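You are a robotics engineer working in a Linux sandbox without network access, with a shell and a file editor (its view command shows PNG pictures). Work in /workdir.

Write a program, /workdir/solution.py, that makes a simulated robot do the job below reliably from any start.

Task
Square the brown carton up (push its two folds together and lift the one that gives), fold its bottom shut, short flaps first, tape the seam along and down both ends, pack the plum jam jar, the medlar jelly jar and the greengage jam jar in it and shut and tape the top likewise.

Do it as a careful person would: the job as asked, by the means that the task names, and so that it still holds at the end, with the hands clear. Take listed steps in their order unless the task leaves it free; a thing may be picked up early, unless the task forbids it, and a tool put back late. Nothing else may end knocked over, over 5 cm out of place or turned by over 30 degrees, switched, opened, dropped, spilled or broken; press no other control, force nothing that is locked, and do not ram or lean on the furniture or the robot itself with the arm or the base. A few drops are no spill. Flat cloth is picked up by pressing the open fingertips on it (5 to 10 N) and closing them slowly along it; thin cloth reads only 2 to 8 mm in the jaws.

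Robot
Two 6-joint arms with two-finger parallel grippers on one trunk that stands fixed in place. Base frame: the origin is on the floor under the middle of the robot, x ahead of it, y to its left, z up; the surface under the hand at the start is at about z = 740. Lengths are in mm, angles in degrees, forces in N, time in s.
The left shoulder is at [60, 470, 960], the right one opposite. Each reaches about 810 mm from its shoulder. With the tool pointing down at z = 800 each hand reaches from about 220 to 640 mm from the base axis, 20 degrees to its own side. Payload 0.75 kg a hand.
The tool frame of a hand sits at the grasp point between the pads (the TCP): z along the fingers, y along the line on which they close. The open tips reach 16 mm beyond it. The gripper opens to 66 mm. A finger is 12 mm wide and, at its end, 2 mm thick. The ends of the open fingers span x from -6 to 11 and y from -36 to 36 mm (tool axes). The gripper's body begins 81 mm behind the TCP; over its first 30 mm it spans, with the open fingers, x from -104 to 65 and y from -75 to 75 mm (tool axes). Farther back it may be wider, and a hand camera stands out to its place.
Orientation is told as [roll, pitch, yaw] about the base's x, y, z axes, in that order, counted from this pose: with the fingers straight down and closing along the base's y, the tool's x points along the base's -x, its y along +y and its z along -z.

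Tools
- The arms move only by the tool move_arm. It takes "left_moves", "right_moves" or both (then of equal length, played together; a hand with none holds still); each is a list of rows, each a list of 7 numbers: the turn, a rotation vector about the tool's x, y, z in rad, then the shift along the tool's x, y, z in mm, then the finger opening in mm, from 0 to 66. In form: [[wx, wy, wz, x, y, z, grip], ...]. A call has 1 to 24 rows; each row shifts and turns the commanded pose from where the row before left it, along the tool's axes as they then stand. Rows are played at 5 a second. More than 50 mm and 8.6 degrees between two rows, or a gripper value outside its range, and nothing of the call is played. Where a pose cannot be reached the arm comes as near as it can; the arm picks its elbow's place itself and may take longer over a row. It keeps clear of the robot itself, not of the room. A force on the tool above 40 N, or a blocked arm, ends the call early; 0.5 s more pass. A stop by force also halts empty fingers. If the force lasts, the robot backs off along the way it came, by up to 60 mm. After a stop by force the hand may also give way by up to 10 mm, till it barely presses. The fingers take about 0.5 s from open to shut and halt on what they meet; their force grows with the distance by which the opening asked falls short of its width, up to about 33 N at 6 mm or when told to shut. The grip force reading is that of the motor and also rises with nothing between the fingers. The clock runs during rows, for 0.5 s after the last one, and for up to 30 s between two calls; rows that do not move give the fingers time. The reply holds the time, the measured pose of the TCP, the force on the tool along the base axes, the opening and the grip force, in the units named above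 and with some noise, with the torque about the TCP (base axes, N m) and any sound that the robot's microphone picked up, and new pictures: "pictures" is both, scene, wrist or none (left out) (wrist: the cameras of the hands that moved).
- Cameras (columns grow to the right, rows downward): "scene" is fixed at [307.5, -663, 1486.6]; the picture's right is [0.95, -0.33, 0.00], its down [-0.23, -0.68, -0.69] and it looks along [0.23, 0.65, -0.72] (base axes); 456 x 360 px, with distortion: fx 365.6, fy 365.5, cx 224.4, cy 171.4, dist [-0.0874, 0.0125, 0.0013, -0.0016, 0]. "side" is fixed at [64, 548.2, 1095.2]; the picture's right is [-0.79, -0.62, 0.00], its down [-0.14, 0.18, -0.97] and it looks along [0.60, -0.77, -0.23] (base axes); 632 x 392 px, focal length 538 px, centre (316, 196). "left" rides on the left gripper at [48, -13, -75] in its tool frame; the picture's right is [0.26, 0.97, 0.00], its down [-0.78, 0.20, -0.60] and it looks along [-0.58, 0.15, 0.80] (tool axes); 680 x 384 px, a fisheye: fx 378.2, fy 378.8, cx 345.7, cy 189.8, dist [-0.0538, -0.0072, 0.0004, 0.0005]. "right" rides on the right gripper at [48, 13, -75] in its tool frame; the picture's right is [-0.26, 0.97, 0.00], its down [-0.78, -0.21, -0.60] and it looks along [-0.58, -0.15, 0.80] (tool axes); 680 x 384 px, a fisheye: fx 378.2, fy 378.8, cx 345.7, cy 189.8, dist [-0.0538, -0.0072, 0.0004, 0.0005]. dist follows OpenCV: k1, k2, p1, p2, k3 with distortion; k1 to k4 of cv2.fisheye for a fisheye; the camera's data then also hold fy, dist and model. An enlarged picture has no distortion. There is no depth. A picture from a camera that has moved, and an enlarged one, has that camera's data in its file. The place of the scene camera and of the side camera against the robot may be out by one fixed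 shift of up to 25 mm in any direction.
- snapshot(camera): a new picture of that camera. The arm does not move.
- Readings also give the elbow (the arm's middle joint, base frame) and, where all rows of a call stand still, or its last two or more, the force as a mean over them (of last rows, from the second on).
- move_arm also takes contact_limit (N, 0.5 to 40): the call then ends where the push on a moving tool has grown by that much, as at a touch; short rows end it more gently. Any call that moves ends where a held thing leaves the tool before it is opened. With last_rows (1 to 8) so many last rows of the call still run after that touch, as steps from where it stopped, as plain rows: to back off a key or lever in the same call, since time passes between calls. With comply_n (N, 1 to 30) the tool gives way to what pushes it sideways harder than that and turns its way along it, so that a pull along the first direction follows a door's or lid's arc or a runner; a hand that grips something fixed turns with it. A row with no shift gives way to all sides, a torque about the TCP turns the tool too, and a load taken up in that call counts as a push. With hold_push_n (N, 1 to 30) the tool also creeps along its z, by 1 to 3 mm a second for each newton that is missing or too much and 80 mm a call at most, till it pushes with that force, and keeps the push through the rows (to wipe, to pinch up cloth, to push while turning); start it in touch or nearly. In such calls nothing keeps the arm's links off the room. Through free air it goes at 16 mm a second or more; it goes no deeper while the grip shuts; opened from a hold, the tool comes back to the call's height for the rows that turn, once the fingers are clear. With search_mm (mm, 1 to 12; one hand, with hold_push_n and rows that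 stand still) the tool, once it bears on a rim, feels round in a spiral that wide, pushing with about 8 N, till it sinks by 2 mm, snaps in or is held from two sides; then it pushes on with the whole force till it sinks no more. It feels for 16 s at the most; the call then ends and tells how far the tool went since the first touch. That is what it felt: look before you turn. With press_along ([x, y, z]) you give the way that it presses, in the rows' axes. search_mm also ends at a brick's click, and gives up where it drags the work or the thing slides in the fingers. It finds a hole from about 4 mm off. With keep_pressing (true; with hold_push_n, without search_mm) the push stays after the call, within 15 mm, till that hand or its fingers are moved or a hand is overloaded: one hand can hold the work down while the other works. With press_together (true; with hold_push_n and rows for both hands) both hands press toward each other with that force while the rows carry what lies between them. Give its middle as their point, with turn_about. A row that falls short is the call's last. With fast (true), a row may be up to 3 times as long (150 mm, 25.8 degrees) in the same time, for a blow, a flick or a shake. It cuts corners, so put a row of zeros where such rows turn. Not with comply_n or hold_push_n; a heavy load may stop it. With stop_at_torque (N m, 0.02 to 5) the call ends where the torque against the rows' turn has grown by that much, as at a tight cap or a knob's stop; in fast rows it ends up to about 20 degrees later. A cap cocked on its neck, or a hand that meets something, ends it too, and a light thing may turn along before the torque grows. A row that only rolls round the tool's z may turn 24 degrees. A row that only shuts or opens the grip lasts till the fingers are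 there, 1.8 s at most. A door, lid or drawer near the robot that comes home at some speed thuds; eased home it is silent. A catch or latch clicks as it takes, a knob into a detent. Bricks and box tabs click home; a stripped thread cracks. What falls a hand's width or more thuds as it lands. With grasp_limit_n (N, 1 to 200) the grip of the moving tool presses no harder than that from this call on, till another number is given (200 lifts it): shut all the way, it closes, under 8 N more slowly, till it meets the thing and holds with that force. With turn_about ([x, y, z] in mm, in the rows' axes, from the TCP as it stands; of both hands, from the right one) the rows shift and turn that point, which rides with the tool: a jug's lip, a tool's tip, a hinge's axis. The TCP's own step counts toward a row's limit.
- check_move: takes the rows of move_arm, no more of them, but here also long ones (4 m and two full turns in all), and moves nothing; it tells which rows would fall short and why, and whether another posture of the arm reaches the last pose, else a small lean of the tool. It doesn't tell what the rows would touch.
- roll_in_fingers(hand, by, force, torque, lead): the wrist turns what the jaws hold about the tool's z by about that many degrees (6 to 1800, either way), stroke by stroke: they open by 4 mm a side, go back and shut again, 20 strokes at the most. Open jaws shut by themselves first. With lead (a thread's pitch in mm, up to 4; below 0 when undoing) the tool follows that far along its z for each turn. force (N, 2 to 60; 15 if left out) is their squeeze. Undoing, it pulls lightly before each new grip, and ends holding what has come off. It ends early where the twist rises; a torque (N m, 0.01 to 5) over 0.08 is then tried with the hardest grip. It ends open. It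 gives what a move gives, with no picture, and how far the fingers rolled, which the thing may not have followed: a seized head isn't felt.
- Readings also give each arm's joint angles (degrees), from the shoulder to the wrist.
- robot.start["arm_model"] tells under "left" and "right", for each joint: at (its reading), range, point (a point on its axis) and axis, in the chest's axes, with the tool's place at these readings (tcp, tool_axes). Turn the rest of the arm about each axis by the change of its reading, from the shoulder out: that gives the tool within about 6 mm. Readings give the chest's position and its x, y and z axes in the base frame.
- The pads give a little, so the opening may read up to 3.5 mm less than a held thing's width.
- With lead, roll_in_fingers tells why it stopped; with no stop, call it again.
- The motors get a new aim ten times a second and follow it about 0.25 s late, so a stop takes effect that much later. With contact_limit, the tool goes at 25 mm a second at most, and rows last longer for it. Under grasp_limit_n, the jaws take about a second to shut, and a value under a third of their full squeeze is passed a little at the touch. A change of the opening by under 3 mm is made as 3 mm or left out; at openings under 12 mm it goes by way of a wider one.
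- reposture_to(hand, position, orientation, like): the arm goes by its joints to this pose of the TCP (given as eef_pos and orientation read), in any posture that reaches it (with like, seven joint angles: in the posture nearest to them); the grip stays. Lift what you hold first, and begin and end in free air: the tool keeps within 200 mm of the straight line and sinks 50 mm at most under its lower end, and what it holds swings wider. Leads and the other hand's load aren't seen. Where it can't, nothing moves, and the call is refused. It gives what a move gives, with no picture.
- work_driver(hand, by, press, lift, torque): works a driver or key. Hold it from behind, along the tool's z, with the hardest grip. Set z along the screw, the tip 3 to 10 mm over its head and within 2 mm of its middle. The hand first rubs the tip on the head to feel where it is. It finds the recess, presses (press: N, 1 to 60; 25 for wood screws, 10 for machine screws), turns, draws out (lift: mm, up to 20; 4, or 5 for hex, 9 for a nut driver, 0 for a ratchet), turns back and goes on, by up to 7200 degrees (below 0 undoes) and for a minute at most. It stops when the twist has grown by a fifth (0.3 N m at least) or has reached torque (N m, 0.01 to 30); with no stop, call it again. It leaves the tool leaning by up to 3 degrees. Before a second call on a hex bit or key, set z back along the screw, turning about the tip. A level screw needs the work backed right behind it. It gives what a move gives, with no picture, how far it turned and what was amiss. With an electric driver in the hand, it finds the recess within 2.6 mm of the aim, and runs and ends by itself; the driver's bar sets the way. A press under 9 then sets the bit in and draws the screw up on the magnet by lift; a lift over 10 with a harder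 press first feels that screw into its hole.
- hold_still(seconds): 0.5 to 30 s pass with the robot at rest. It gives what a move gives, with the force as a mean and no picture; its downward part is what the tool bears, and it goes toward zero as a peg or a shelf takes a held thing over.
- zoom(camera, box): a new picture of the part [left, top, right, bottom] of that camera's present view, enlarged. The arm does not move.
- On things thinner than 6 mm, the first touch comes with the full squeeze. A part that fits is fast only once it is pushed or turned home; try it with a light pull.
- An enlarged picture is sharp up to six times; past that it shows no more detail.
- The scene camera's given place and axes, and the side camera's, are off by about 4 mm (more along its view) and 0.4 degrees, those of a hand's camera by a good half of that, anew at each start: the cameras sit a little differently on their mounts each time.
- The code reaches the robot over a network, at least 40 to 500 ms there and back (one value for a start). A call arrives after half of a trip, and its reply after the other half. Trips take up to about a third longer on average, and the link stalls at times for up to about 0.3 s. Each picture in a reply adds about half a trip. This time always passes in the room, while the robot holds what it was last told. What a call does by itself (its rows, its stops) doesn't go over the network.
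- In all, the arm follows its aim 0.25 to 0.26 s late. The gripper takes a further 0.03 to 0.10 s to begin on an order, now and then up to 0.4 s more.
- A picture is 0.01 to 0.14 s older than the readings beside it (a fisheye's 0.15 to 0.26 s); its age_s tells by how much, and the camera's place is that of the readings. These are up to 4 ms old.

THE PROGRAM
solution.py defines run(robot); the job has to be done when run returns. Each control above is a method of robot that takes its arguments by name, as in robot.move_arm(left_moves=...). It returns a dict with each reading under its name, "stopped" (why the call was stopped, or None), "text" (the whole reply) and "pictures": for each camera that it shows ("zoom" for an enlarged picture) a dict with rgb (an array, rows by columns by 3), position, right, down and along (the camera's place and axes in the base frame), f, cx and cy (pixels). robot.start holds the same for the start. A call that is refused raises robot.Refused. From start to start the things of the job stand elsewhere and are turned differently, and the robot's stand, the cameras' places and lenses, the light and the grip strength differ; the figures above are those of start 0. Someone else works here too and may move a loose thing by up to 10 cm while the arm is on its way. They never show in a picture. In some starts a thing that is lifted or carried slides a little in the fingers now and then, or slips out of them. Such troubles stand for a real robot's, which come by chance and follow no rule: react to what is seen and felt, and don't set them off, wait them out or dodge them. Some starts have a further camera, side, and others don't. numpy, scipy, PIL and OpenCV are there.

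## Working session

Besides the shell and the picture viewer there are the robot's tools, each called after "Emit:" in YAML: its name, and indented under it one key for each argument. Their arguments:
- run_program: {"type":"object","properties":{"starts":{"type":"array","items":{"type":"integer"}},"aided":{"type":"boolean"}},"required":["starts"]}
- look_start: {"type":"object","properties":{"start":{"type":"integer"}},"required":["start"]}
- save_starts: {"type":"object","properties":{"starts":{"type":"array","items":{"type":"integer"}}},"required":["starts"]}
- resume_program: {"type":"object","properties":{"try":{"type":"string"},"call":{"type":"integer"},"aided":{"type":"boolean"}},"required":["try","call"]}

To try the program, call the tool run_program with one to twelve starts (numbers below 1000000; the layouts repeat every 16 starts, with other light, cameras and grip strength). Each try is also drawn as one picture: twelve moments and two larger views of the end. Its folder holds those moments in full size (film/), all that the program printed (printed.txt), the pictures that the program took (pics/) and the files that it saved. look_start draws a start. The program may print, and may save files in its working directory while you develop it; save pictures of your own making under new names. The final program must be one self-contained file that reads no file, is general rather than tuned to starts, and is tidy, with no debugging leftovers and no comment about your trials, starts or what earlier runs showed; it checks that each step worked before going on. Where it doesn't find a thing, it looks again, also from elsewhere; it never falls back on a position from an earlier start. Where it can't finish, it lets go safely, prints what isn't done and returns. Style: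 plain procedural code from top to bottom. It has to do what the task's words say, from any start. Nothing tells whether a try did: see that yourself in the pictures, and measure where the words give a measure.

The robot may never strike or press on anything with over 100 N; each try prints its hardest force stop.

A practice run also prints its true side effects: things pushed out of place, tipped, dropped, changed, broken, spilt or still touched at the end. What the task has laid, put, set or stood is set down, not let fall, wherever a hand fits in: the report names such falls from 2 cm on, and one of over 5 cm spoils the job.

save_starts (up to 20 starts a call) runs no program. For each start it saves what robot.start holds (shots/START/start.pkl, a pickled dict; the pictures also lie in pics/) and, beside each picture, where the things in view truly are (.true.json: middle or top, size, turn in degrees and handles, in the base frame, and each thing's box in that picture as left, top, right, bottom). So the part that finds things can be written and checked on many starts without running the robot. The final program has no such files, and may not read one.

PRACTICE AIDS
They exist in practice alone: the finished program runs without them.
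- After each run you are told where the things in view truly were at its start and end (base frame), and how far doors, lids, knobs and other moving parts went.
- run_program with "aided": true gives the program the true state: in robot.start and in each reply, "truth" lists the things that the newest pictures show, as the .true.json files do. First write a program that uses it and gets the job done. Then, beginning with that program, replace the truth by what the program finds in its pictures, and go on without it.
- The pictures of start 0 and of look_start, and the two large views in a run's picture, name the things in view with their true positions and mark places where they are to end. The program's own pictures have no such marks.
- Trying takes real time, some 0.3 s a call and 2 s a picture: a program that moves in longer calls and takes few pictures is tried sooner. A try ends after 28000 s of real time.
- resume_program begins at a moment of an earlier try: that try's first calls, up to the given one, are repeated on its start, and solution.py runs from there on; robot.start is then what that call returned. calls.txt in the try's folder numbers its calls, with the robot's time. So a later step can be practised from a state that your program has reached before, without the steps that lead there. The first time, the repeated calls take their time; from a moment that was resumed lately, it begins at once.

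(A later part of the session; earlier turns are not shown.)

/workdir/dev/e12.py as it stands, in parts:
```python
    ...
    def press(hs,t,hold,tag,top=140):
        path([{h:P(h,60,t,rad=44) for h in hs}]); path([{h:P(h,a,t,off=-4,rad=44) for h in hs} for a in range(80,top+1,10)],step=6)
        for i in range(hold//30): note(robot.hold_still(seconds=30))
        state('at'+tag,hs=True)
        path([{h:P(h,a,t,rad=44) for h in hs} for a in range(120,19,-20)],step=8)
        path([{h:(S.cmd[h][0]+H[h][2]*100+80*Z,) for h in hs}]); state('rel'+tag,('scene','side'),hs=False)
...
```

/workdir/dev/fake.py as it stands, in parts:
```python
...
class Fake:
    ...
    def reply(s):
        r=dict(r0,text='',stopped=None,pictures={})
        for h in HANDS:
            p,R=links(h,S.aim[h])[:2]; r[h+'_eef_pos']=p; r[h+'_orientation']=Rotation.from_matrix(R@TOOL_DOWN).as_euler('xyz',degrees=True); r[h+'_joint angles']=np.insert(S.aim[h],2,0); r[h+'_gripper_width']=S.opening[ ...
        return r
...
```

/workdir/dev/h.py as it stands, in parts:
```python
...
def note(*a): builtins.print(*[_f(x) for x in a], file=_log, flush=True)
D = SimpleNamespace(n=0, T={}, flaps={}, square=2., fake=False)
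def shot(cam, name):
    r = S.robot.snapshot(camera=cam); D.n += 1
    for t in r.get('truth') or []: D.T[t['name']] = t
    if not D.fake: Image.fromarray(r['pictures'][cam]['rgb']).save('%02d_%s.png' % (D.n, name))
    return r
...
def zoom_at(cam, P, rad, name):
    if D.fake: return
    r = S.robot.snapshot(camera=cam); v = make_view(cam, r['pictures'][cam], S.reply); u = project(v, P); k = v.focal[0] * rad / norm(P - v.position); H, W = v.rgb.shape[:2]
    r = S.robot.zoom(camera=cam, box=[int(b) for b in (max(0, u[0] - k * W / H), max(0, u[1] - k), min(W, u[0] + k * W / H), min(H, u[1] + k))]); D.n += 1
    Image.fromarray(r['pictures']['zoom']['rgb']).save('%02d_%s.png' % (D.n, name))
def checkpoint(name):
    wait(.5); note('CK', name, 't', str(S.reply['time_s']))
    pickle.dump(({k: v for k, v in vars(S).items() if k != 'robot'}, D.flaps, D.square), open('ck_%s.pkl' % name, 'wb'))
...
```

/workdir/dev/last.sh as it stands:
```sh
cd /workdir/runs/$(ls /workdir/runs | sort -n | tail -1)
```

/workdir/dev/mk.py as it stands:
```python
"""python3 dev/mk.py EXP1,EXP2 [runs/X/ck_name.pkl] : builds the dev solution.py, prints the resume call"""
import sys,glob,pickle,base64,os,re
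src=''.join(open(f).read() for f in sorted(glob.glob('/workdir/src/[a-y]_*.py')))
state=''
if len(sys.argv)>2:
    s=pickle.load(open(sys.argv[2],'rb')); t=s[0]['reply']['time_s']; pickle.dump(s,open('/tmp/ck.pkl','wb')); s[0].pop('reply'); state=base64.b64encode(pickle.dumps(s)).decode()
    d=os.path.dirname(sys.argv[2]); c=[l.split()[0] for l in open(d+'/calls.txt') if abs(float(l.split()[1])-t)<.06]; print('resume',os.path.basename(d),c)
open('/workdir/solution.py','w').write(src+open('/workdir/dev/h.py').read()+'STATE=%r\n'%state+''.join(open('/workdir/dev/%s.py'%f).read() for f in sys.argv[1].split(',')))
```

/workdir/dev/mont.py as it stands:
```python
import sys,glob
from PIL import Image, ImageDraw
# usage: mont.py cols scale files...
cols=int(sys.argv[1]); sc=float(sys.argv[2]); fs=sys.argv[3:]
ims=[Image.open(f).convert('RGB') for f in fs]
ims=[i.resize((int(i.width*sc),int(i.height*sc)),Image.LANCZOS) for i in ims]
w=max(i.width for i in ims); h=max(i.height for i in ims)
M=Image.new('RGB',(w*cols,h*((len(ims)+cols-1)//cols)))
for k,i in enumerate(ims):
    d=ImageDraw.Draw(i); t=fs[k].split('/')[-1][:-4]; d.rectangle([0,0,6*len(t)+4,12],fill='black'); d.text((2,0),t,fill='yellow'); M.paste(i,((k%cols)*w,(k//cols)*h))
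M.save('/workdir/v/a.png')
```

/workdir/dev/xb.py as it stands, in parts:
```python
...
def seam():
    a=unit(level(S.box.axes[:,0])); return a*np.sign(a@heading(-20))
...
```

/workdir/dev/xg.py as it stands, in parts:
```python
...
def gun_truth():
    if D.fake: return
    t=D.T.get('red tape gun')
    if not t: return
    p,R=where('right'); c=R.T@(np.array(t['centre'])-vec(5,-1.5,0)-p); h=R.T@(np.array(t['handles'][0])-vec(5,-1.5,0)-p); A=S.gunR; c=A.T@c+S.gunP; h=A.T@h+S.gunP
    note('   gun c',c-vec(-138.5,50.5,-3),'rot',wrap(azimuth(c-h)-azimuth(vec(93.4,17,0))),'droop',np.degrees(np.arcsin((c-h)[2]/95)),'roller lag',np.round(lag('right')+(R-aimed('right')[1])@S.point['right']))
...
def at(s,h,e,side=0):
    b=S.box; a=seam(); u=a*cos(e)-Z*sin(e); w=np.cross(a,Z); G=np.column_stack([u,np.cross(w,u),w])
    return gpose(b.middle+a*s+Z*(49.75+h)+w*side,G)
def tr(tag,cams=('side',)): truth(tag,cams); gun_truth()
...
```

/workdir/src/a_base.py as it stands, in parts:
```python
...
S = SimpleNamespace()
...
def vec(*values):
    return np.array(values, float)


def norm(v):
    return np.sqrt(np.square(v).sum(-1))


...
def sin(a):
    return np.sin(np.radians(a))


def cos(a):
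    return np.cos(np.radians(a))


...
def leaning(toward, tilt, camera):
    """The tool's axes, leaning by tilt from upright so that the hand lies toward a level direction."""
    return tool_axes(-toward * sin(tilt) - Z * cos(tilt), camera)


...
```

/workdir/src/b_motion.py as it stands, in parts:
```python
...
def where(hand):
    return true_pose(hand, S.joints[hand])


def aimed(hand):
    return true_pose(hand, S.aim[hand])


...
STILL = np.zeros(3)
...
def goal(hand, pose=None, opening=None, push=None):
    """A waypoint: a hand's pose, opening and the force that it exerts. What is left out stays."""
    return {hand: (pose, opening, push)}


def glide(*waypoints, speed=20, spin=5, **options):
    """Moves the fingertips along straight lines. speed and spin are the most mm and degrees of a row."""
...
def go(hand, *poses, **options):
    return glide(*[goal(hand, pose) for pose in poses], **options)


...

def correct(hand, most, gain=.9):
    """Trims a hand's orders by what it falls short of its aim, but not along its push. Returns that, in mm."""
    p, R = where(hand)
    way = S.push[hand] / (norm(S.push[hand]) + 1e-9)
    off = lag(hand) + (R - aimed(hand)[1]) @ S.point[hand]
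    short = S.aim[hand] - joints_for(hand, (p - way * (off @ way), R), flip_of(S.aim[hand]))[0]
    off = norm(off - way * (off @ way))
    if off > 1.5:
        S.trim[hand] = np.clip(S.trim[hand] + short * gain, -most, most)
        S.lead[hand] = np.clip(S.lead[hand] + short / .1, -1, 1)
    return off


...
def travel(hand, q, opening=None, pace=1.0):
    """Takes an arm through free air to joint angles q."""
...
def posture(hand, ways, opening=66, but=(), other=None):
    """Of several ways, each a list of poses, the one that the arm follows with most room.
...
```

View /workdir/v/a.png

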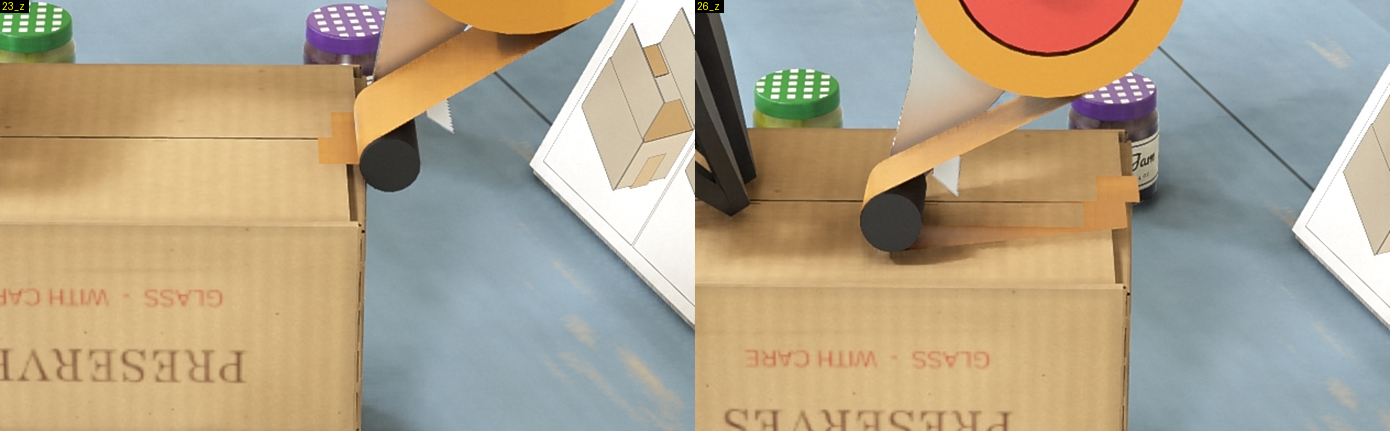

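```bash
cd /workdir
python3 - <<'EOF'
s=open('/workdir/src/b_motion.py').read()
s=s.replace('''def correct(hand, most, gain=.9):
    """Trims a hand's orders by what it falls short of its aim, but not along its push. Returns that, in mm."""
    p, R = where(hand)
    way = S.push[hand] / (norm(S.push[hand]) + 1e-9)
''','''def correct(hand, most, gain=.9, way=None):
    """Trims a hand's orders by what it falls short of its aim, but not the way it pushes. Returns that, in mm."""
    p, R = where(hand)
    way = S.push[hand] / (norm(S.push[hand]) + 1e-9) if way is None else way
''')
open('/workdir/src/b_motion.py','w').write(s)
EOF
cat > dev/x8.py <<'EOF'
def experiment():
    b=S.box; a=seam(); o=np.cross(Z,a); MOST=vec(7,3,3,4,6,4)
    def step(s,h,e,t,N,T,log=True):
        n=a*cos(t)+Z*sin(t); tan=-a*sin(t)+Z*cos(t)
        glide(goal('right',at(s,h,e),None,-n*N+tan*T),speed=4,spin=3); correct('right',MOST,.6,n*(N>0))
        if log:
            if not D.fake: shot('side','s%d_%d'%(s,h))
            p,R=where('right'); d=p+R@S.point['right']-b.middle-Z*49.75; F=np.array(S.reply['right_ft_force'])
            note((s,h,e),'roller s,h,w',(d@a,d[2],-d@o),'F',np.round([F@a,F[2],-F@o])); gun_truth()
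    step(120,-45,90,0,0,0,0); step(116,-45,90,0,3,0)
    for h in(-32,-18,-5): step(115.5,h,90,0,3,3,h==-5)
    step(115,8,90,0,0,3); step(108,15,90,45,0,3); step(92,15,90,90,0,3); step(88,12,90,90,3,3); zoom_at('side',b.middle+a*100+Z*30,70,'z')
    for s in(72,56,40): step(s,12,90,90,3,3)
    zoom_at('side',b.middle+a*70+Z*30,70,'z')
    for s in(24,10): step(s,12,88,90,5,3)
    tr('mid',('right','left')); zoom_at('side',b.middle+a*70+Z*30,70,'z')
    checkpoint('mid')
EOF
python3 dev/mk.py xb,xg,x8 runs/043_start4/ck_gunup.pkl; python3 dev/fake.py | cut -c1-200 | grep  "HIT\|Err"
```

```text
resume 043_start4 ['247']
```

Emit:
resume_program:
  try: "043_start4"
  call: 247
  aided: true

```text
start 4: the program ran to its end; ended at 460 s after 34 calls; force stops 0; side effects: jam carton back bottom is still touched; jam carton front bottom is still touched; jam tape gun is still touched; picture: runs/044_start4/film.png
truly, at the start (base frame, mm): brown carton middle [395.0, 4.0, 742.0], turned -79.0 degrees; plum jam jar middle [576.0, 185.0, 772.0], turned -12.0 degrees; brown carton inside top [353.0, -4.0, 813.0], turned -79.0 degrees; medlar jelly jar middle [343.0, 278.0, 772.0], turned -140.0 degrees; greengage jam jar middle [433.0, 246.0, 772.0], turned 154.0 degrees; brown carton left bottom flap middle [310.0, 18.0, 748.0], turned to 0.0 degrees (shut 90.0, open 0.0); brown carton front bottom flap middle [312.0, -12.0, 742.0], turned to 0.0 degrees (shut 90.0, open 0.0); brown carton left wall middle [389.0, 33.0, 748.0], turned to 2.0 degrees (shut 90.0, open 0.0); brown carton back bottom flap middle [339.0, -149.0, 751.0], turned to 0.0 degrees (shut 90.0, open 0.0); brown carton back wall middle [421.0, -134.0, 751.0], turned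 to 178.0 degrees (shut 90.0, open 0.0); brown carton left top flap middle [467.0, 49.0, 748.0], turned to 0.0 degrees (shut 90.0, open 0.0); brown carton front top flap middle [477.0, 20.0, 742.0], turned to 0.0 degrees (shut 90.0, open 0.0); brown carton right bottom flap middle [348.0, -178.0, 744.0], turned to -0.0 degrees (shut 90.0, open 0.0); brown carton right wall middle [427.0, -163.0, 744.0], turned to 2.0 degrees (shut 90.0, open 0.0); brown carton back top flap middle [503.0, -118.0, 751.0], turned to 0.0 degrees (shut 90.0, open 0.0); brown carton right top flap middle [505.0, -148.0, 744.0], turned to -0.0 degrees (shut 90.0, open 0.0)
truly, at the end (base frame, mm): brown carton middle [332.0, -164.0, 859.0], turned -20.0 degrees; plum jam jar middle [588.0, 198.0, 772.0], turned -12.0 degrees; brown carton inside top [357.0, -96.0, 901.0], turned -20.0 degrees; medlar jelly jar middle [343.0, 278.0, 772.0], turned -140.0 degrees; greengage jam jar middle [422.0, 259.0, 772.0], turned 161.0 degrees; brown carton left bottom flap middle [297.0, -75.0, 903.0], turned to 90.0 degrees (shut 90.0, open 0.0); brown carton front bottom flap middle [344.0, -130.0, 907.0], turned to 90.3 degrees (shut 90.0, open 0.0); brown carton left wall middle [264.0, -62.0, 859.0], turned to 87.6 degrees (shut 90.0, open 0.0); brown carton back bottom flap middle [375.0, -64.0, 907.0], turned to 90.3 degrees (shut 90.0, open 0.0); red tape gun middle [410.0, -117.0, 1063.0], turned -31.0 degrees; brown carton back wall middle [387.0, -31.0, 859.0], turned to 92.4 degrees (shut 90.0, open 0.0); brown carton right bottom flap middle [422.0, -119.0, 903.0], turned to 90.0 degrees (shut 90.0, open 0.0); brown carton left top flap middle [264.0, -62.0, 779.0], turned to 0.0 degrees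 (shut 90.0, open 0.0); brown carton front top flap middle [332.0, -162.0, 775.0], turned to 3.2 degrees (shut 90.0, open 0.0); brown carton right wall middle [455.0, -133.0, 859.0], turned to 87.6 degrees (shut 90.0, open 0.0); brown carton back top flap middle [387.0, -31.0, 775.0], turned to -0.2 degrees (shut 90.0, open 0.0)
truly, parts that move: brown carton left bottom flap turns from 90 (shut) to 0 (open) degrees: 0 at the start, 0 to 96.9 on the way, 90 at the end; brown carton front bottom flap turns from 90 (shut) to 0 (open) degrees: 0 at the start, 0 to 90.3 on the way, 90.3 at the end; brown carton left wall turns from 90 (shut) to 0 (open) degrees: 2 at the start, 2 to 89 on the way, 87.6 at the end; brown carton back bottom flap turns from 90 (shut) to 0 (open) degrees: 0 at the start, -1.3 to 90.6 on the way, 90.3 at the end; brown carton back wall turns from 90 (shut) to 0 (open) degrees: 178 at the start, 91 to 178 on the way, 92.4 at the end; brown carton left top flap turns from 90 (shut) to 0 (open) degrees: 0 at the start, 0 to 0 on the way, 0 at the end; brown carton front top flap turns from 90 (shut) to 0 (open) degrees: 0 at the start, -0.7 to 4.7 on the way, 3.2 at the end; brown carton right bottom flap turns from 90 (shut) to 0 (open) degrees: -0 at the start, -0 to 97 on the way, 90 at the end
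```

```bash
cd /workdir; . dev/last.sh; cut -c1-200 log.txt | sed 's/roller lag.*//' | paste - - ; python3 ../../dev/mont.py 3 0.7 *_z.png *_mid.png *s10_12.png
```

```text
(116 -45 90) roller s,h,w (114 -48 4) F (8 -3 -5)	   gun c (-2.9 -0.09 -0.16) rot 1.7 droop -0.51 
(116 -5 90) roller s,h,w (111 -3.2 -1.4) F (3 -6 -1)	   gun c (-2.5 0.44 -0.91) rot 2.2 droop -1.3 
(115 8 90) roller s,h,w (115 15.4 -5.5) F (-1 -7 -0)	   gun c (-1.2 -0.48 -0.53) rot 0.63 droop -0.82 
(108 15 90) roller s,h,w (95 13.2 -1.3) F (0 -5 -0)	   gun c (-2.4 -1.1 -1.1) rot -0.05 droop -1.2 
(92 15 90) roller s,h,w (81 13 -0.7) F (5 -1 -5)	   gun c (-1.2 -0.63 -1.1) rot 0.15 droop -1.2 
(88 12 90) roller s,h,w (82 12.4 -0.12) F (5 3 -6)	   gun c (-1.4 -1.1 -0.57) rot -0.33 droop -0.99 
(72 12 90) roller s,h,w (72 11.8 3.3) F (5 2 -5)	   gun c (-1.7 -0.58 -0.39) rot -0.51 droop -0.63 
(56 12 90) roller s,h,w (56 11.5 0.41) F (5 1 -6)	   gun c (-1.9 -1.6 -0.51) rot -0.57 droop -0.61 
(40 12 90) roller s,h,w (40 11.6 0.64) F (4 3 -5)	   gun c (-1.7 -1.7 0.13) rot -0.5 droop 0 
(24 12 88) roller s,h,w (23 11.4 2.1) F (4 4 -5)	   gun c (-2.2 -1.4 0.51) rot -1.1 droop 0.19 
(10 12 88) roller s,h,w (10.3 11.5 0.28) F (3 3 -5)	   gun c (-2.2 -1.9 -0.19) rot -0.55 droop -0.05 
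mid C (359 -97 859) yaw -20 up (-0 -0 -57) sq 88 fb:90 bb:90 lb:90 rb:90 ft:3 L (-3 -0 1) (-3 1 18) 25 R (0 -0 -1) (5 4 3) 22	   gun c (-2.1 -1.5 0.75) rot -0.34 droop 0.52 
CK mid t 459.5	
```

View /workdir/v/a.png

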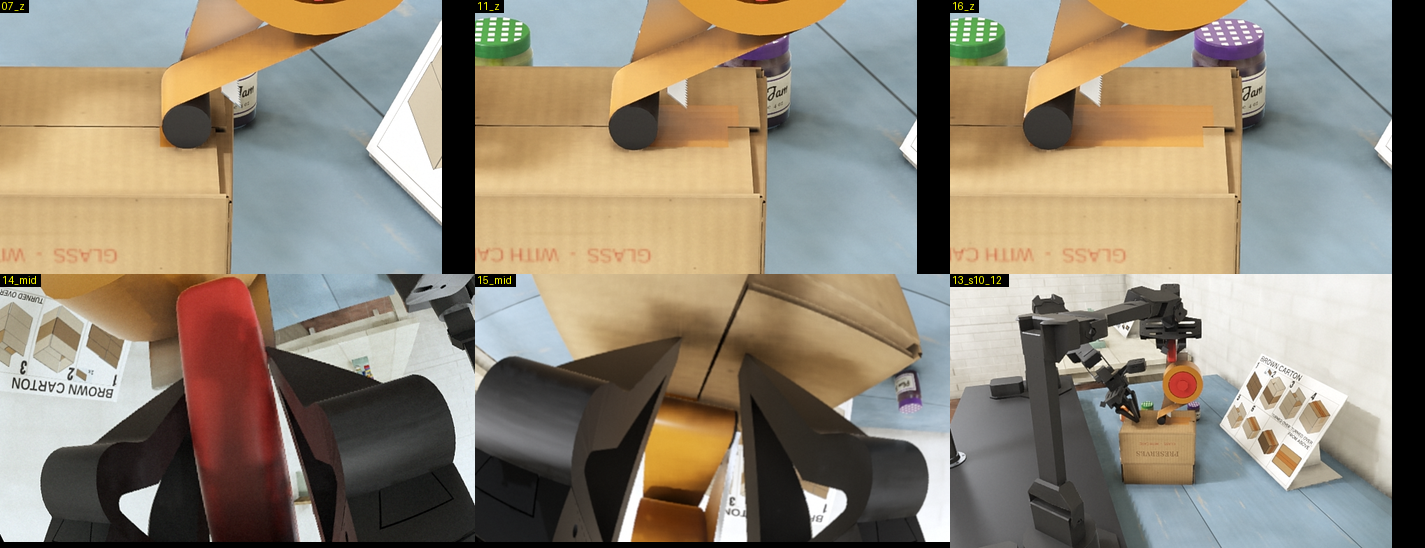

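```bash
cd /workdir; cat > dev/x8.py <<'EOF'
def experiment():
    b=S.box; a=seam(); o=np.cross(Z,a); MOST=vec(7,3,3,4,6,4)
    def step(s,h,e,t,N,T,log=1):
        n=a*cos(t)+Z*sin(t); tan=-a*sin(t)+Z*cos(t)
        glide(goal('right',at(s,h,e),None,-n*N+tan*T),speed=4,spin=3); correct('right',MOST,.6,n*(N>0))
        if log:
            p,R=where('right'); d=p+R@S.point['right']-b.middle-Z*49.75; F=np.array(S.reply['right_ft_force'])
            note((s,h,e),'roller',np.round((d@a,d[2],-d@o)),'F',np.round([F@a,F[2],-F@o]))
        if log>1: tr('s%d'%s)
    step(120,-45,90,0,0,0,0); step(116,-45,90,0,3,0,0)
    for h in(-32,-18,-7): step(115.5,h,90,0,3,2,0)
    step(113,2,90,25,3,2); step(105,8,90,45,3,2.5); step(98,12,90,70,3,2.5); step(88,12,90,90,3,2,2); zoom_at('side',b.middle+a*100+Z*30,70,'z')
    for s in(68,48,28,8): step(s,12,89,90,3,2,0)
    S.trim['left']=np.zeros(6); p,R=aimed('left'); glide(goal('left',(p+Z*8,R),None,STILL),goal('left',(p+Z*60-a*20,R))); tr('off')
    T=b.middle+Z*49.75+a*30+o*50; RL=leaning(Y,40,-Y)
    i,q=posture('left',[[(T+Z*z,RL) for z in(60,0)]],0,but=['carton']); travel('left',q,0); go('left',(T+Z*8,RL)); glide(goal('left',(T,RL),None,-Z*16),speed=3); tr('B')
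    for s,e in((-12,83),(-32,75),(-52,66),(-72,57),(-92,48)): step(s,12,e,90,3,2,1)
    zoom_at('side',b.middle+Z*30,120,'z')
    step(-101,11,45,110,3,1); step(-110,5,43,140,3,1); step(-115.5,-6,42,175,3,2,2); 
    for h in(-18,-32,-45): step(-115.5,h,42,180,3,2)
    zoom_at('side',b.middle-a*100+Z*30,70,'z'); checkpoint('down')
    for e in(52,60,70): step(-115.5-max(0,-11.5*cos(e)+24.5*sin(e)-12),-45,e,180,3,0,2); zoom_at('side',b.middle-a*100+Z*30,70,'z')
    S.trim['right']=np.zeros(6); step(-145,-45,70,180,0,0,2); zoom_at('side',b.middle-a*100+Z*30,70,'z')
    checkpoint('cut')
EOF
python3 dev/mk.py xb,xg,x8 runs/043_start4/ck_gunup.pkl; python3 dev/fake.py | cut -c1-200 | grep  "HIT\|Err\|Troub"
```

```text
resume 043_start4 ['247']
```

Emit:
resume_program:
  try: "043_start4"
  call: 247
  aided: true

```text
start 4: the program ran to its end; ended at 506 s after 56 calls; force stops 0; side effects: jam carton back bottom is still touched; jam tape gun is still touched; picture: runs/045_start4/film.png
truly, at the start (base frame, mm): brown carton middle [395.0, 4.0, 742.0], turned -79.0 degrees; plum jam jar middle [576.0, 185.0, 772.0], turned -12.0 degrees; brown carton inside top [353.0, -4.0, 813.0], turned -79.0 degrees; medlar jelly jar middle [343.0, 278.0, 772.0], turned -140.0 degrees; greengage jam jar middle [433.0, 246.0, 772.0], turned 154.0 degrees; brown carton left bottom flap middle [310.0, 18.0, 748.0], turned to 0.0 degrees (shut 90.0, open 0.0); brown carton front bottom flap middle [312.0, -12.0, 742.0], turned to 0.0 degrees (shut 90.0, open 0.0); brown carton left wall middle [389.0, 33.0, 748.0], turned to 2.0 degrees (shut 90.0, open 0.0); brown carton back bottom flap middle [339.0, -149.0, 751.0], turned to 0.0 degrees (shut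 90.0, open 0.0); brown carton back wall middle [421.0, -134.0, 751.0], turned to 178.0 degrees (shut 90.0, open 0.0); brown carton left top flap middle [467.0, 49.0, 748.0], turned to 0.0 degrees (shut 90.0, open 0.0); brown carton front top flap middle [477.0, 20.0, 742.0], turned to 0.0 degrees (shut 90.0, open 0.0); brown carton right bottom flap middle [348.0, -178.0, 744.0], turned to -0.0 degrees (shut 90.0, open 0.0); brown carton right wall middle [427.0, -163.0, 744.0], turned to 2.0 degrees (shut 90.0, open 0.0); brown carton back top flap middle [503.0, -118.0, 751.0], turned to 0.0 degrees (shut 90.0, open 0.0); brown carton right top flap middle [505.0, -148.0, 744.0], turned to -0.0 degrees (shut 90.0, open 0.0)
truly, at the end (base frame, mm): brown carton middle [333.0, -159.0, 859.0], turned -20.0 degrees; plum jam jar middle [588.0, 198.0, 772.0], turned -12.0 degrees; brown carton inside top [358.0, -92.0, 901.0], turned -20.0 degrees; medlar jelly jar middle [343.0, 278.0, 772.0], turned -140.0 degrees; greengage jam jar middle [422.0, 259.0, 772.0], turned 161.0 degrees; brown carton back bottom flap middle [376.0, -60.0, 907.0], turned to 90.3 degrees (shut 90.0, open 0.0); brown carton back wall middle [388.0, -27.0, 859.0], turned to 92.4 degrees (shut 90.0, open 0.0); brown carton right bottom flap middle [423.0, -115.0, 903.0], turned to 90.0 degrees (shut 90.0, open 0.0); red tape gun middle [217.0, -57.0, 1014.0], turned -57.0 degrees; brown carton front bottom flap middle [345.0, -126.0, 907.0], turned to 90.3 degrees (shut 90.0, open 0.0); brown carton left bottom flap middle [298.0, -71.0, 903.0], turned to 90.0 degrees (shut 90.0, open 0.0); brown carton right wall middle [456.0, -128.0, 859.0], turned to 87.6 degrees (shut 90.0, open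 0.0); brown carton back top flap middle [388.0, -29.0, 775.0], turned to 3.3 degrees (shut 90.0, open 0.0); brown carton left wall middle [265.0, -57.0, 859.0], turned to 87.6 degrees (shut 90.0, open 0.0); brown carton right top flap middle [456.0, -129.0, 779.0], turned to -0.0 degrees (shut 90.0, open 0.0); brown carton front top flap middle [333.0, -159.0, 775.0], turned to -0.4 degrees (shut 90.0, open 0.0)
truly, parts that move: brown carton left bottom flap turns from 90 (shut) to 0 (open) degrees: 0 at the start, 0 to 90.1 on the way, 90 at the end; brown carton front bottom flap turns from 90 (shut) to 0 (open) degrees: 0 at the start, 0 to 90.4 on the way, 90.3 at the end; brown carton left wall turns from 90 (shut) to 0 (open) degrees: 2 at the start, 2 to 87.6 on the way, 87.6 at the end; brown carton back bottom flap turns from 90 (shut) to 0 (open) degrees: 0 at the start, 0 to 90.3 on the way, 90.3 at the end; brown carton back wall turns from 90 (shut) to 0 (open) degrees: 178 at the start, 92.4 to 178 on the way, 92.4 at the end; brown carton left top flap turns from 90 (shut) to 0 (open) degrees: 0 at the start, 0 to 0 on the way, 0 at the end; brown carton front top flap turns from 90 (shut) to 0 (open) degrees: 0 at the start, -0.4 to 4 on the way, -0.4 at the end; brown carton right bottom flap turns from 90 (shut) to 0 (open) degrees: -0 at the start, -0 to 90.1 on the way, 90 at the end
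```

```bash
cd /workdir; . dev/last.sh; cut -c1-200 log.txt | sed 's/roller lag.*//; s/ up (-\?0 -\?0 -57)//; s/lb:90 rb:90//' ; python3 ../../dev/mont.py 4 0.55 *_z.png *_off.png
```

```text
(113 2 90) roller (108 2 1) F (5 -3 -1)
(105 8 90) roller (101 6 -1) F (9 -1 -5)
(98 12 90) roller (98 7 3) F (9 -1 -7)
(88 12 90) roller (96 8 3) F (9 -0 -6)
s88 C (359 -98 859) yaw -20 sq 88 fb:90 bb:90  ft:4 L (-4 -1 2) (-3 -1 18) 25 R (3 -3 -4) (11 3 -0) 23
   gun c (-2.4 2.1 -0.69) rot 4.9 droop -1.2 
off C (360 -94 859) yaw -20 sq 88 fb:90 bb:90  L (0 -1 -6) (1 -1 -2) 24 R (-2 -0 0) (5 4 2) 22
   gun c (-0.28 -2.9 1.3) rot -1.9 droop 0.77 
posture left 23 0 (49 35 63 33 52 124)
B C (361 -94 859) yaw -20 sq 88 fb:90 bb:90  bt:3 L (0 0 4) (4 -3 23) 0 R (-3 -1 0) (4 2 -0) 22
   gun c (-0.13 -2.9 0.89) rot -2.2 droop 0.18 
(-12 12 83) roller (-14 13 -0) F (3 1 -5)
(-32 12 75) roller (-33 14 -3) F (1 -0 -5)
(-52 12 66) roller (-53 15 -3) F (0 1 -3)
(-72 12 57) roller (-74 15 -2) F (1 -0 0)
(-92 12 48) roller (-94 16 -4) F (2 -2 4)
(-101 11 45) roller (-92 16 5) F (3 -4 4)
(-110 5 43) roller (-95 16 3) F (2 -1 4)
(-116 -6 42) roller (-101 8 -1) F (-1 6 -2)
s-115 C (361 -93 859) yaw -20 sq 88 fb:90 bb:90  bt:3 L (0 2 3) (3 -3 22) 0 R (6 -2 7) (-1 2 6) 22
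   gun c (-2.2 -0.04 3.3) rot 2.9 droop 2.4 
(-116 -18 42) roller (-90 -5 -0) F (-1 5 -1)
(-116 -32 42) roller (-88 -26 1) F (-1 5 -2)
(-116 -45 42) roller (-86 -42 4) F (0 6 0)
CK down t 490.6
(-116 -45 52) roller (-84 -37 1) F (-3 5 -4)
s-115 C (361 -93 859) yaw -20 sq 88 fb:90 bb:90  bt:3 L (0 2 3) (2 -2 23) 0 R (24 -12 5) (-1 5 5) 28
   gun c (-17.6 14.5 10.2) rot 18.6 droop 15.3 
(-119 -45 60) roller (-84 -34 -5) F (-3 6 -2)
s-118 C (361 -93 859) yaw -20 sq 88 fb:90 bb:90  bt:3 L (0 2 3) (3 -2 22) 0 R (25 -11 8) (-2 3 6) 28
   gun c (-18.3 14.7 12.6) rot 20 droop 17.9 
(-123 -45 70) roller (-87 -33 -12) F (-1 7 -1)
s-122 C (361 -93 859) yaw -20 sq 88 fb:90 bb:90  bt:3 L (0 2 3) (3 -2 23) 0 R (32 -11 13) (-0 1 7) 28
   gun c (-21 15.7 16.7) rot 22 droop 24 
(-145 -45 70) roller (-144 -44 -1) F (1 -5 5)
s-145 C (361 -93 859) yaw -20 sq 88 fb:90 bb:90  bt:3 L (0 2 3) (2 -2 23) 0 R (2 0 1) (-1 -5 -5) 20
   gun c (-2 -3.4 13.8) rot -3.6 droop 10.6 
CK cut t 505.9
```

View /workdir/v/a.png

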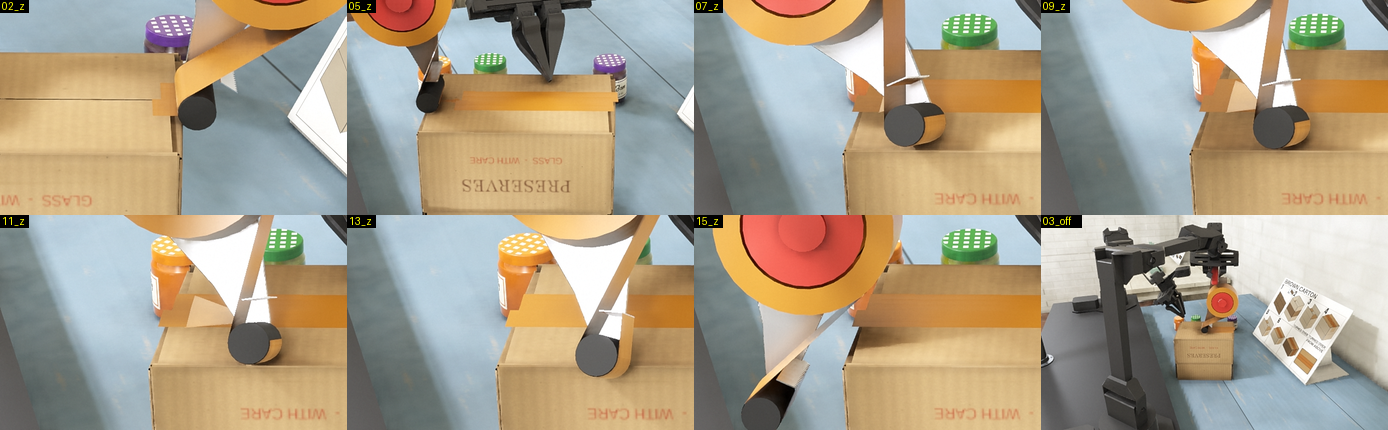

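```bash
cd /workdir
cat > dev/x8.py <<'EOF'
def experiment():
    b=S.box; a=seam(); o=np.cross(Z,a); MOST=vec(7,3,3,4,6,4)
    def step(s,h,e,t,N,T,log=1):
        n=a*cos(t)+Z*sin(t); tan=-a*sin(t)+Z*cos(t)
        glide(goal('right',at(s,h,e),None,-n*N+tan*T),speed=4,spin=3); correct('right',MOST,.6,n*(N>0))
        if log:
            p,R=where('right'); d=p+R@S.point['right']-b.middle-Z*49.75; F=np.array(S.reply['right_ft_force'])
            note((s,h,e),'roller',np.round((d@a,d[2],-d@o)),'F',np.round([F@a,F[2],-F@o]))
        if log>1: tr('s%d'%s)
    step(124,-55,90,0,0,0,0); step(116,-55,90,0,2.5,0,0)
    for h in(-38,-20,-5): step(115.5,h,90,0,2.5,1.5,h==-5)
    step(110,5,90,35,2.5,1); step(110,18,90,90,0,0); step(93,18,90,90,0,0); step(92,12,90,90,3,0,2); zoom_at('side',b.middle+a*100+Z*30,70,'z')
    for s in(72,50,28,8): step(s,12,89,90,3,1.5,0)
    S.trim['left']=np.zeros(6); p,R=aimed('left'); glide(goal('left',(p+Z*8,R),None,STILL),goal('left',(p+Z*60-a*20,R)))
    T=b.middle+Z*49.75+a*30+o*50; RL=leaning(Y,40,-Y)
    i,q=posture('left',[[(T+Z*z,RL) for z in(60,0)]],0,but=['carton']); travel('left',q,0); go('left',(T+Z*8,RL)); glide(goal('left',(T,RL),None,-Z*14),speed=3)
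    for s,e in((-12,83),(-32,75),(-52,66),(-72,57),(-88,50),(-100,45)): step(s,12,e,90,3,1.5,s<-80)
    checkpoint('edge')
    step(-112,18,45,90,0,0); step(-130,12,44,90,0,0); step(-130,-3,43,90,0,0,2); zoom_at('side',b.middle-a*100+Z*30,70,'z'); step(-115.5,-3,43,180,2.5,0,2); zoom_at('side',b.middle-a*100+Z*30,70,'z')
    for h in(-18,-34,-50): step(-115.5,h,43,180,2.5,1.5)
    zoom_at('side',b.middle-a*100+Z*20,70,'z'); checkpoint('down')
    for e in(52,60,68): step(-115.5-max(0,-11.5*cos(e)+24.5*sin(e)-12),-50,e,180,2.5,0,2); zoom_at('side',b.middle-a*100+Z*20,70,'z')
    S.trim['right']=np.zeros(6); step(-150,-45,68,180,0,0,2); zoom_at('side',b.middle-a*100+Z*20,70,'z')
    checkpoint('cut')
EOF
python3 dev/mk.py xb,xg,x8 runs/043_start4/ck_gunup.pkl; python3 dev/fake.py | cut -c1-200 | grep  "HIT\|Err\|Troub"
```

```text
resume 043_start4 ['247']
```

Emit:
resume_program:
  try: "043_start4"
  call: 247
  aided: true

```text
start 4: the program ran to its end; ended at 513 s after 60 calls; force stops 0; side effects: jam carton back bottom is still touched; jam tape gun is still touched; picture: runs/046_start4/film.png
truly, at the start (base frame, mm): brown carton middle [395.0, 4.0, 742.0], turned -79.0 degrees; plum jam jar middle [576.0, 185.0, 772.0], turned -12.0 degrees; brown carton inside top [353.0, -4.0, 813.0], turned -79.0 degrees; medlar jelly jar middle [343.0, 278.0, 772.0], turned -140.0 degrees; greengage jam jar middle [433.0, 246.0, 772.0], turned 154.0 degrees; brown carton left bottom flap middle [310.0, 18.0, 748.0], turned to 0.0 degrees (shut 90.0, open 0.0); brown carton front bottom flap middle [312.0, -12.0, 742.0], turned to 0.0 degrees (shut 90.0, open 0.0); brown carton left wall middle [389.0, 33.0, 748.0], turned to 2.0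 degrees (shut 90.0, open 0.0); brown carton back bottom flap middle [339.0, -149.0, 751.0], turned to 0.0 degrees (shut 90.0, open 0.0); brown carton back wall middle [421.0, -134.0, 751.0], turned to 178.0 degrees (shut 90.0, open 0.0); brown carton left top flap middle [467.0, 49.0, 748.0], turned to 0.0 degrees (shut 90.0, open 0.0); brown carton front top flap middle [477.0, 20.0, 742.0], turned to 0.0 degrees (shut 90.0, open 0.0); brown carton right bottom flap middle [348.0, -178.0, 744.0], turned to -0.0 degrees (shut 90.0, open 0.0); brown carton right wall middle [427.0, -163.0, 744.0], turned to 2.0 degrees (shut 90.0, open 0.0); brown carton back top flap middle [503.0, -118.0, 751.0], turned to 0.0 degrees (shut 90.0, open 0.0); brown carton right top flap middle [505.0, -148.0, 744.0], turned to -0.0 degrees (shut 90.0, open 0.0)
truly, at the end (base frame, mm): brown carton middle [344.0, -164.0, 859.0], turned -20.0 degrees; plum jam jar middle [588.0, 198.0, 772.0], turned -12.0 degrees; brown carton inside top [369.0, -96.0, 901.0], turned -20.0 degrees; medlar jelly jar middle [343.0, 278.0, 772.0], turned -140.0 degrees; greengage jam jar middle [422.0, 259.0, 772.0], turned 161.0 degrees; brown carton back bottom flap middle [376.0, -60.0, 907.0], turned to 90.3 degrees (shut 90.0, open 0.0); brown carton back wall middle [388.0, -27.0, 859.0], turned to 87.4 degrees (shut 90.0, open 0.0); brown carton right bottom flap middle [428.0, -120.0, 903.0], turned to 90.0 degrees (shut 90.0, open 0.0); red tape gun middle [210.0, -42.0, 1011.0], turned -21.0 degrees; brown carton front bottom flap middle [354.0, -137.0, 928.0], turned to 53.2 degrees (shut 90.0, open 0.0); brown carton left bottom flap middle [305.0, -71.0, 903.0], turned to 90.0 degrees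 (shut 90.0, open 0.0); brown carton right wall middle [462.0, -131.0, 859.0], turned to 92.6 degrees (shut 90.0, open 0.0); brown carton left wall middle [271.0, -60.0, 859.0], turned to 92.6 degrees (shut 90.0, open 0.0); brown carton back top flap middle [388.0, -29.0, 775.0], turned to 3.1 degrees (shut 90.0, open 0.0); brown carton right top flap middle [462.0, -131.0, 779.0], turned to -0.0 degrees (shut 90.0, open 0.0); brown carton left top flap middle [271.0, -60.0, 779.0], turned to 0.0 degrees (shut 90.0, open 0.0)
truly, parts that move: brown carton left bottom flap turns from 90 (shut) to 0 (open) degrees: 0 at the start, 0 to 90 on the way, 90 at the end; brown carton front bottom flap turns from 90 (shut) to 0 (open) degrees: 0 at the start, 0 to 90.3 on the way, 53.2 at the end; brown carton left wall turns from 90 (shut) to 0 (open) degrees: 2 at the start, 2 to 92.6 on the way, 92.6 at the end; brown carton back bottom flap turns from 90 (shut) to 0 (open) degrees: 0 at the start, 0 to 90.3 on the way, 90.3 at the end; brown carton back wall turns from 90 (shut) to 0 (open) degrees: 178 at the start, 87.4 to 178 on the way, 87.4 at the end; brown carton left top flap turns from 90 (shut) to 0 (open) degrees: 0 at the start, 0 to 0 on the way, 0 at the end; brown carton front top flap turns from 90 (shut) to 0 (open) degrees: 0 at the start, -0.1 to 4 on the way, -0.1 at the end; brown carton right bottom flap turns from 90 (shut) to 0 (open) degrees: -0 at the start, -0 to 90 on the way, 90 at the end
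```

```bash
cd /workdir; . dev/last.sh; cut -c1-200 log.txt | sed 's/roller lag.*//; s/ up (-\?0 -\?0 -57)//; s/lb:90 rb:90//; s/yaw -20 sq 88 fb:90 bb:90//' ; python3 ../../dev/mont.py 4 0.55 *_z.png
```

```text
(116 -5 90) roller (113 -4 1) F (3 -7 -1)
(110 5 90) roller (108 5 1) F (3 -5 -2)
(110 18 90) roller (106 19 -5) F (-1 -5 2)
(93 18 90) roller (96 15 0) F (5 -2 -6)
(92 12 90) roller (93 12 -0) F (6 0 -6)
s92 C (359 -98 859)   ft:3 L (-4 -1 2) (-3 -0 18) 25 R (-0 -0 0) (7 4 0) 22
   gun c (-2.8 -0.88 -0.51) rot 0.03 droop -1.2 
posture left 23 0 (49 35 63 33 52 124)
(-88 12 50) roller (-91 15 -2) F (1 -3 4)
(-100 12 45) roller (-108 11 0) F (1 -5 3)
CK edge t 481.4
(-112 18 45) roller (-102 24 3) F (2 -6 4)
(-130 12 44) roller (-121 18 0) F (3 -6 5)
(-130 -3 43) roller (-128 -1 1) F (-1 -2 -1)
s-130 C (361 -93 859) yaw -20 sq 88 fb:50 bb:90  bt:3 L (1 2 4) (1 -1 20) 0 R (1 -1 1) (-0 1 -2) 22
   gun c (-2.1 -4.1 1) rot -2.4 droop 0.04 
(-116 -3 43) roller (-107 -4 3) F (-4 -4 -5)
s-115 C (361 -93 859) yaw -20 sq 88 fb:50 bb:90  bt:3 L (1 2 4) (2 -1 20) 0 R (5 -1 -5) (-2 6 -4) 22
   gun c (-2 -3.9 1.6) rot -2.8 droop 0.2 
(-116 -18 43) roller (-106 -20 2) F (-1 -3 -0)
(-116 -34 43) roller (-107 -33 -0) F (-1 -3 1)
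(-116 -50 43) roller (-108 -47 -1) F (-3 -0 -1)
CK down t 497.3
(-116 -50 52) roller (-113 -49 -1) F (-5 -4 -5)
s-115 C (366 -95 859) yaw -20 sq 92 fb:60 bb:90  bt:3 L (1 2 4) (2 0 22) 0 R (1 -1 1) (-3 7 -4) 22
   gun c (-2.2 -5 1.6) rot -3.6 droop 0.88 
(-119 -50 60) roller (-118 -50 -2) F (-5 -3 -4)
s-118 C (366 -95 859) yaw -20 sq 93 fb:71 bb:90  bt:3 L (1 2 3) (2 -1 21) 0 R (1 -0 1) (-4 5 -3) 22
   gun c (-1.7 -4.8 2.2) rot -3.3 droop 1.1 
(-122 -50 68) roller (-119 -48 -4) F (-4 -4 -3)
s-121 C (366 -95 859) yaw -20 sq 93 fb:81 bb:90  bt:3 L (1 2 3) (1 -1 20) 0 R (3 1 2) (-2 4 -4) 22
   gun c (-1.1 -4.1 1.7) rot -3.2 droop 1 
(-150 -45 68) roller (-149 -46 -2) F (2 -5 3)
s-150 C (366 -95 859) yaw -20 sq 93 fb:53 bb:90  bt:3 L (1 2 3) (2 -0 21) 0 R (1 0 -1) (0 -3 -5) 22
   gun c (-2.1 -4.6 2.1) rot -3.7 droop 0.83 
CK cut t 512.4
```

View /workdir/v/a.png

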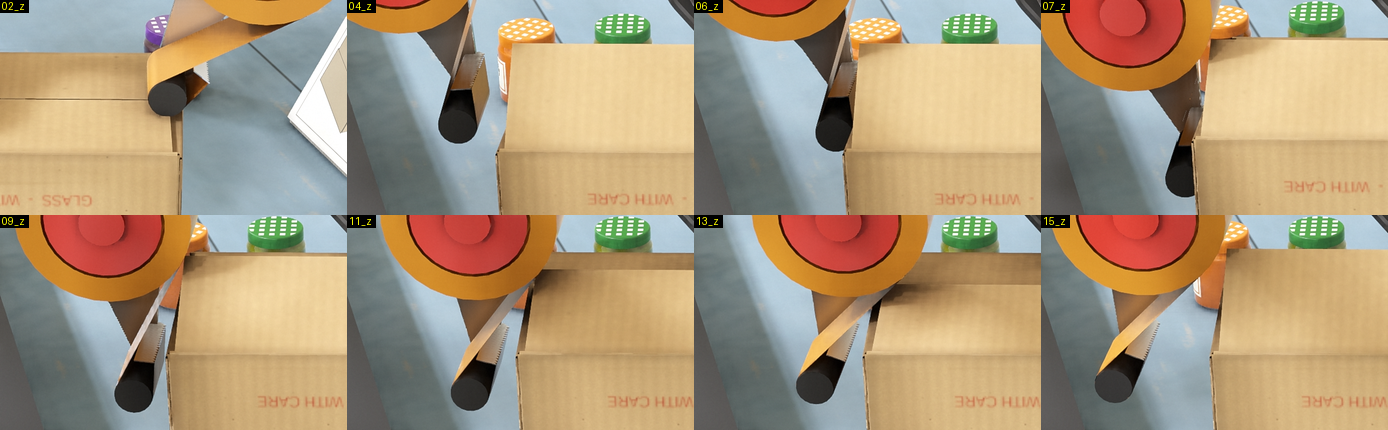

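```bash
cd /workdir; python3 - <<'EOF'
s=open('dev/x8.py').read()
s=s.replace("""    step(124,-55,90,0,0,0,0); step(116,-55,90,0,2.5,0,0)
    for h in(-38,-20,-5): step(115.5,h,90,0,2.5,1.5,h==-5)
    step(110,5,90,35,2.5,1);""","""    step(124,-55,90,0,0,0,0)
    for N,h in((3.5,-55),(5,-45),(6.5,-35),(8,-25)): step(115.5,h,90,0,N,0,0); step(115.5,h+10,90,0,N,1.5,2); zoom_at('side',b.middle+a*115+Z*15,55,'z')
    step(115.5,-5,90,0,4,1.5)
    step(110,5,90,35,3,1);""").replace("step(92,12,90,90,3,0,2)","step(92,12,90,90,5,0,2)").replace("step(s,12,89,90,3,1.5,0)","step(s,12,89,90,4,1.5,0)").replace("step(s,12,e,90,3,1.5,s<-80)","step(s,12,e,90,4,1.5,s<-80)").replace("(-100,45)","(-95,47)").replace("180,2.5","180,3.5")
s=s.replace("step(-130,-3,43,90,0,0,2); zoom_at('side',b.middle-a*100+Z*30,70,'z');","step(-130,-3,43,90,0,0);")
open('dev/x8.py','w').write(s)
EOF
python3 dev/mk.py xb,xg,x8 runs/043_start4/ck_gunup.pkl; python3 dev/fake.py | cut -c1-200 | grep  "HIT\|Err\|Troub"
```

```text
resume 043_start4 ['247']
```

Emit:
resume_program:
  try: "043_start4"
  call: 247
  aided: true

```text
start 4: the program ran to its end; ended at 521 s after 74 calls; force stops 0; side effects: jam carton back bottom is still touched; jam tape gun is still touched; picture: runs/047_start4/film.png
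truly, at the start (base frame, mm): brown carton middle [395.0, 4.0, 742.0], turned -79.0 degrees; plum jam jar middle [576.0, 185.0, 772.0], turned -12.0 degrees; brown carton inside top [353.0, -4.0, 813.0], turned -79.0 degrees; medlar jelly jar middle [343.0, 278.0, 772.0], turned -140.0 degrees; greengage jam jar middle [433.0, 246.0, 772.0], turned 154.0 degrees; brown carton left bottom flap middle [310.0, 18.0, 748.0], turned to 0.0 degrees (shut 90.0, open 0.0); brown carton front bottom flap middle [312.0, -12.0, 742.0], turned to 0.0 degrees (shut 90.0, open 0.0); brown carton left wall middle [389.0, 33.0, 748.0], turned to 2.0 degrees (shut 90.0, open 0.0); brown carton back bottom flap middle [339.0, -149.0, 751.0], turned to 0.0 degrees (shut 90.0, open 0.0); brown carton back wall middle [421.0, -134.0, 751.0], turned to 178.0 degrees (shut 90.0, open 0.0); brown carton left top flap middle [467.0, 49.0, 748.0], turned to 0.0 degrees (shut 90.0, open 0.0); brown carton front top flap middle [477.0, 20.0, 742.0], turned to 0.0 degrees (shut 90.0, open 0.0); brown carton right bottom flap middle [348.0, -178.0, 744.0], turned to -0.0 degrees (shut 90.0, open 0.0); brown carton right wall middle [427.0, -163.0, 744.0], turned to 2.0 degrees (shut 90.0, open 0.0); brown carton back top flap middle [503.0, -118.0, 751.0], turned to 0.0 degrees (shut 90.0, open 0.0); brown carton right top flap middle [505.0, -148.0, 744.0], turned to -0.0 degrees (shut 90.0, open 0.0)
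truly, at the end (base frame, mm): brown carton middle [333.0, -160.0, 859.0], turned -20.0 degrees; plum jam jar middle [588.0, 198.0, 772.0], turned -12.0 degrees; brown carton inside top [358.0, -93.0, 901.0], turned -20.0 degrees; medlar jelly jar middle [343.0, 278.0, 772.0], turned -140.0 degrees; greengage jam jar middle [422.0, 259.0, 772.0], turned 161.0 degrees; brown carton back bottom flap middle [376.0, -61.0, 907.0], turned to 90.3 degrees (shut 90.0, open 0.0); brown carton back wall middle [388.0, -28.0, 859.0], turned to 92.4 degrees (shut 90.0, open 0.0); brown carton right bottom flap middle [423.0, -116.0, 903.0], turned to 90.0 degrees (shut 90.0, open 0.0); red tape gun middle [203.0, -53.0, 1015.0], turned -53.0 degrees; brown carton front bottom flap middle [345.0, -127.0, 907.0], turned to 90.2 degrees (shut 90.0, open 0.0); brown carton left bottom flap middle [298.0, -72.0, 903.0], turned to 90.0 degrees (shut 90.0, open 0.0); brown carton right wall middle [456.0, -129.0, 859.0], turned to 87.6 degrees (shut 90.0, open 0.0); brown carton back top flap middle [388.0, -29.0, 775.0], turned to 2.4 degrees (shut 90.0, open 0.0); brown carton left wall middle [265.0, -58.0, 859.0], turned to 87.6 degrees (shut 90.0, open 0.0); brown carton right top flap middle [456.0, -130.0, 779.0], turned to -0.0 degrees (shut 90.0, open 0.0); brown carton front top flap middle [333.0, -160.0, 775.0], turned to 0.4 degrees (shut 90.0, open 0.0)
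truly, parts that move: brown carton left bottom flap turns from 90 (shut) to 0 (open) degrees: 0 at the start, 0 to 90 on the way, 90 at the end; brown carton front bottom flap turns from 90 (shut) to 0 (open) degrees: 0 at the start, 0 to 90.4 on the way, 90.2 at the end; brown carton left wall turns from 90 (shut) to 0 (open) degrees: 2 at the start, 2 to 87.6 on the way, 87.6 at the end; brown carton back bottom flap turns from 90 (shut) to 0 (open) degrees: 0 at the start, 0 to 90.3 on the way, 90.3 at the end; brown carton back wall turns from 90 (shut) to 0 (open) degrees: 178 at the start, 92.4 to 178 on the way, 92.4 at the end; brown carton left top flap turns from 90 (shut) to 0 (open) degrees: 0 at the start, 0 to 0 on the way, 0 at the end; brown carton front top flap turns from 90 (shut) to 0 (open) degrees: 0 at the start, 0 to 4 on the way, 0.4 at the end; brown carton right bottom flap turns from 90 (shut) to 0 (open) degrees: -0 at the start, -0 to 90.1 on the way, 90 at the end
```

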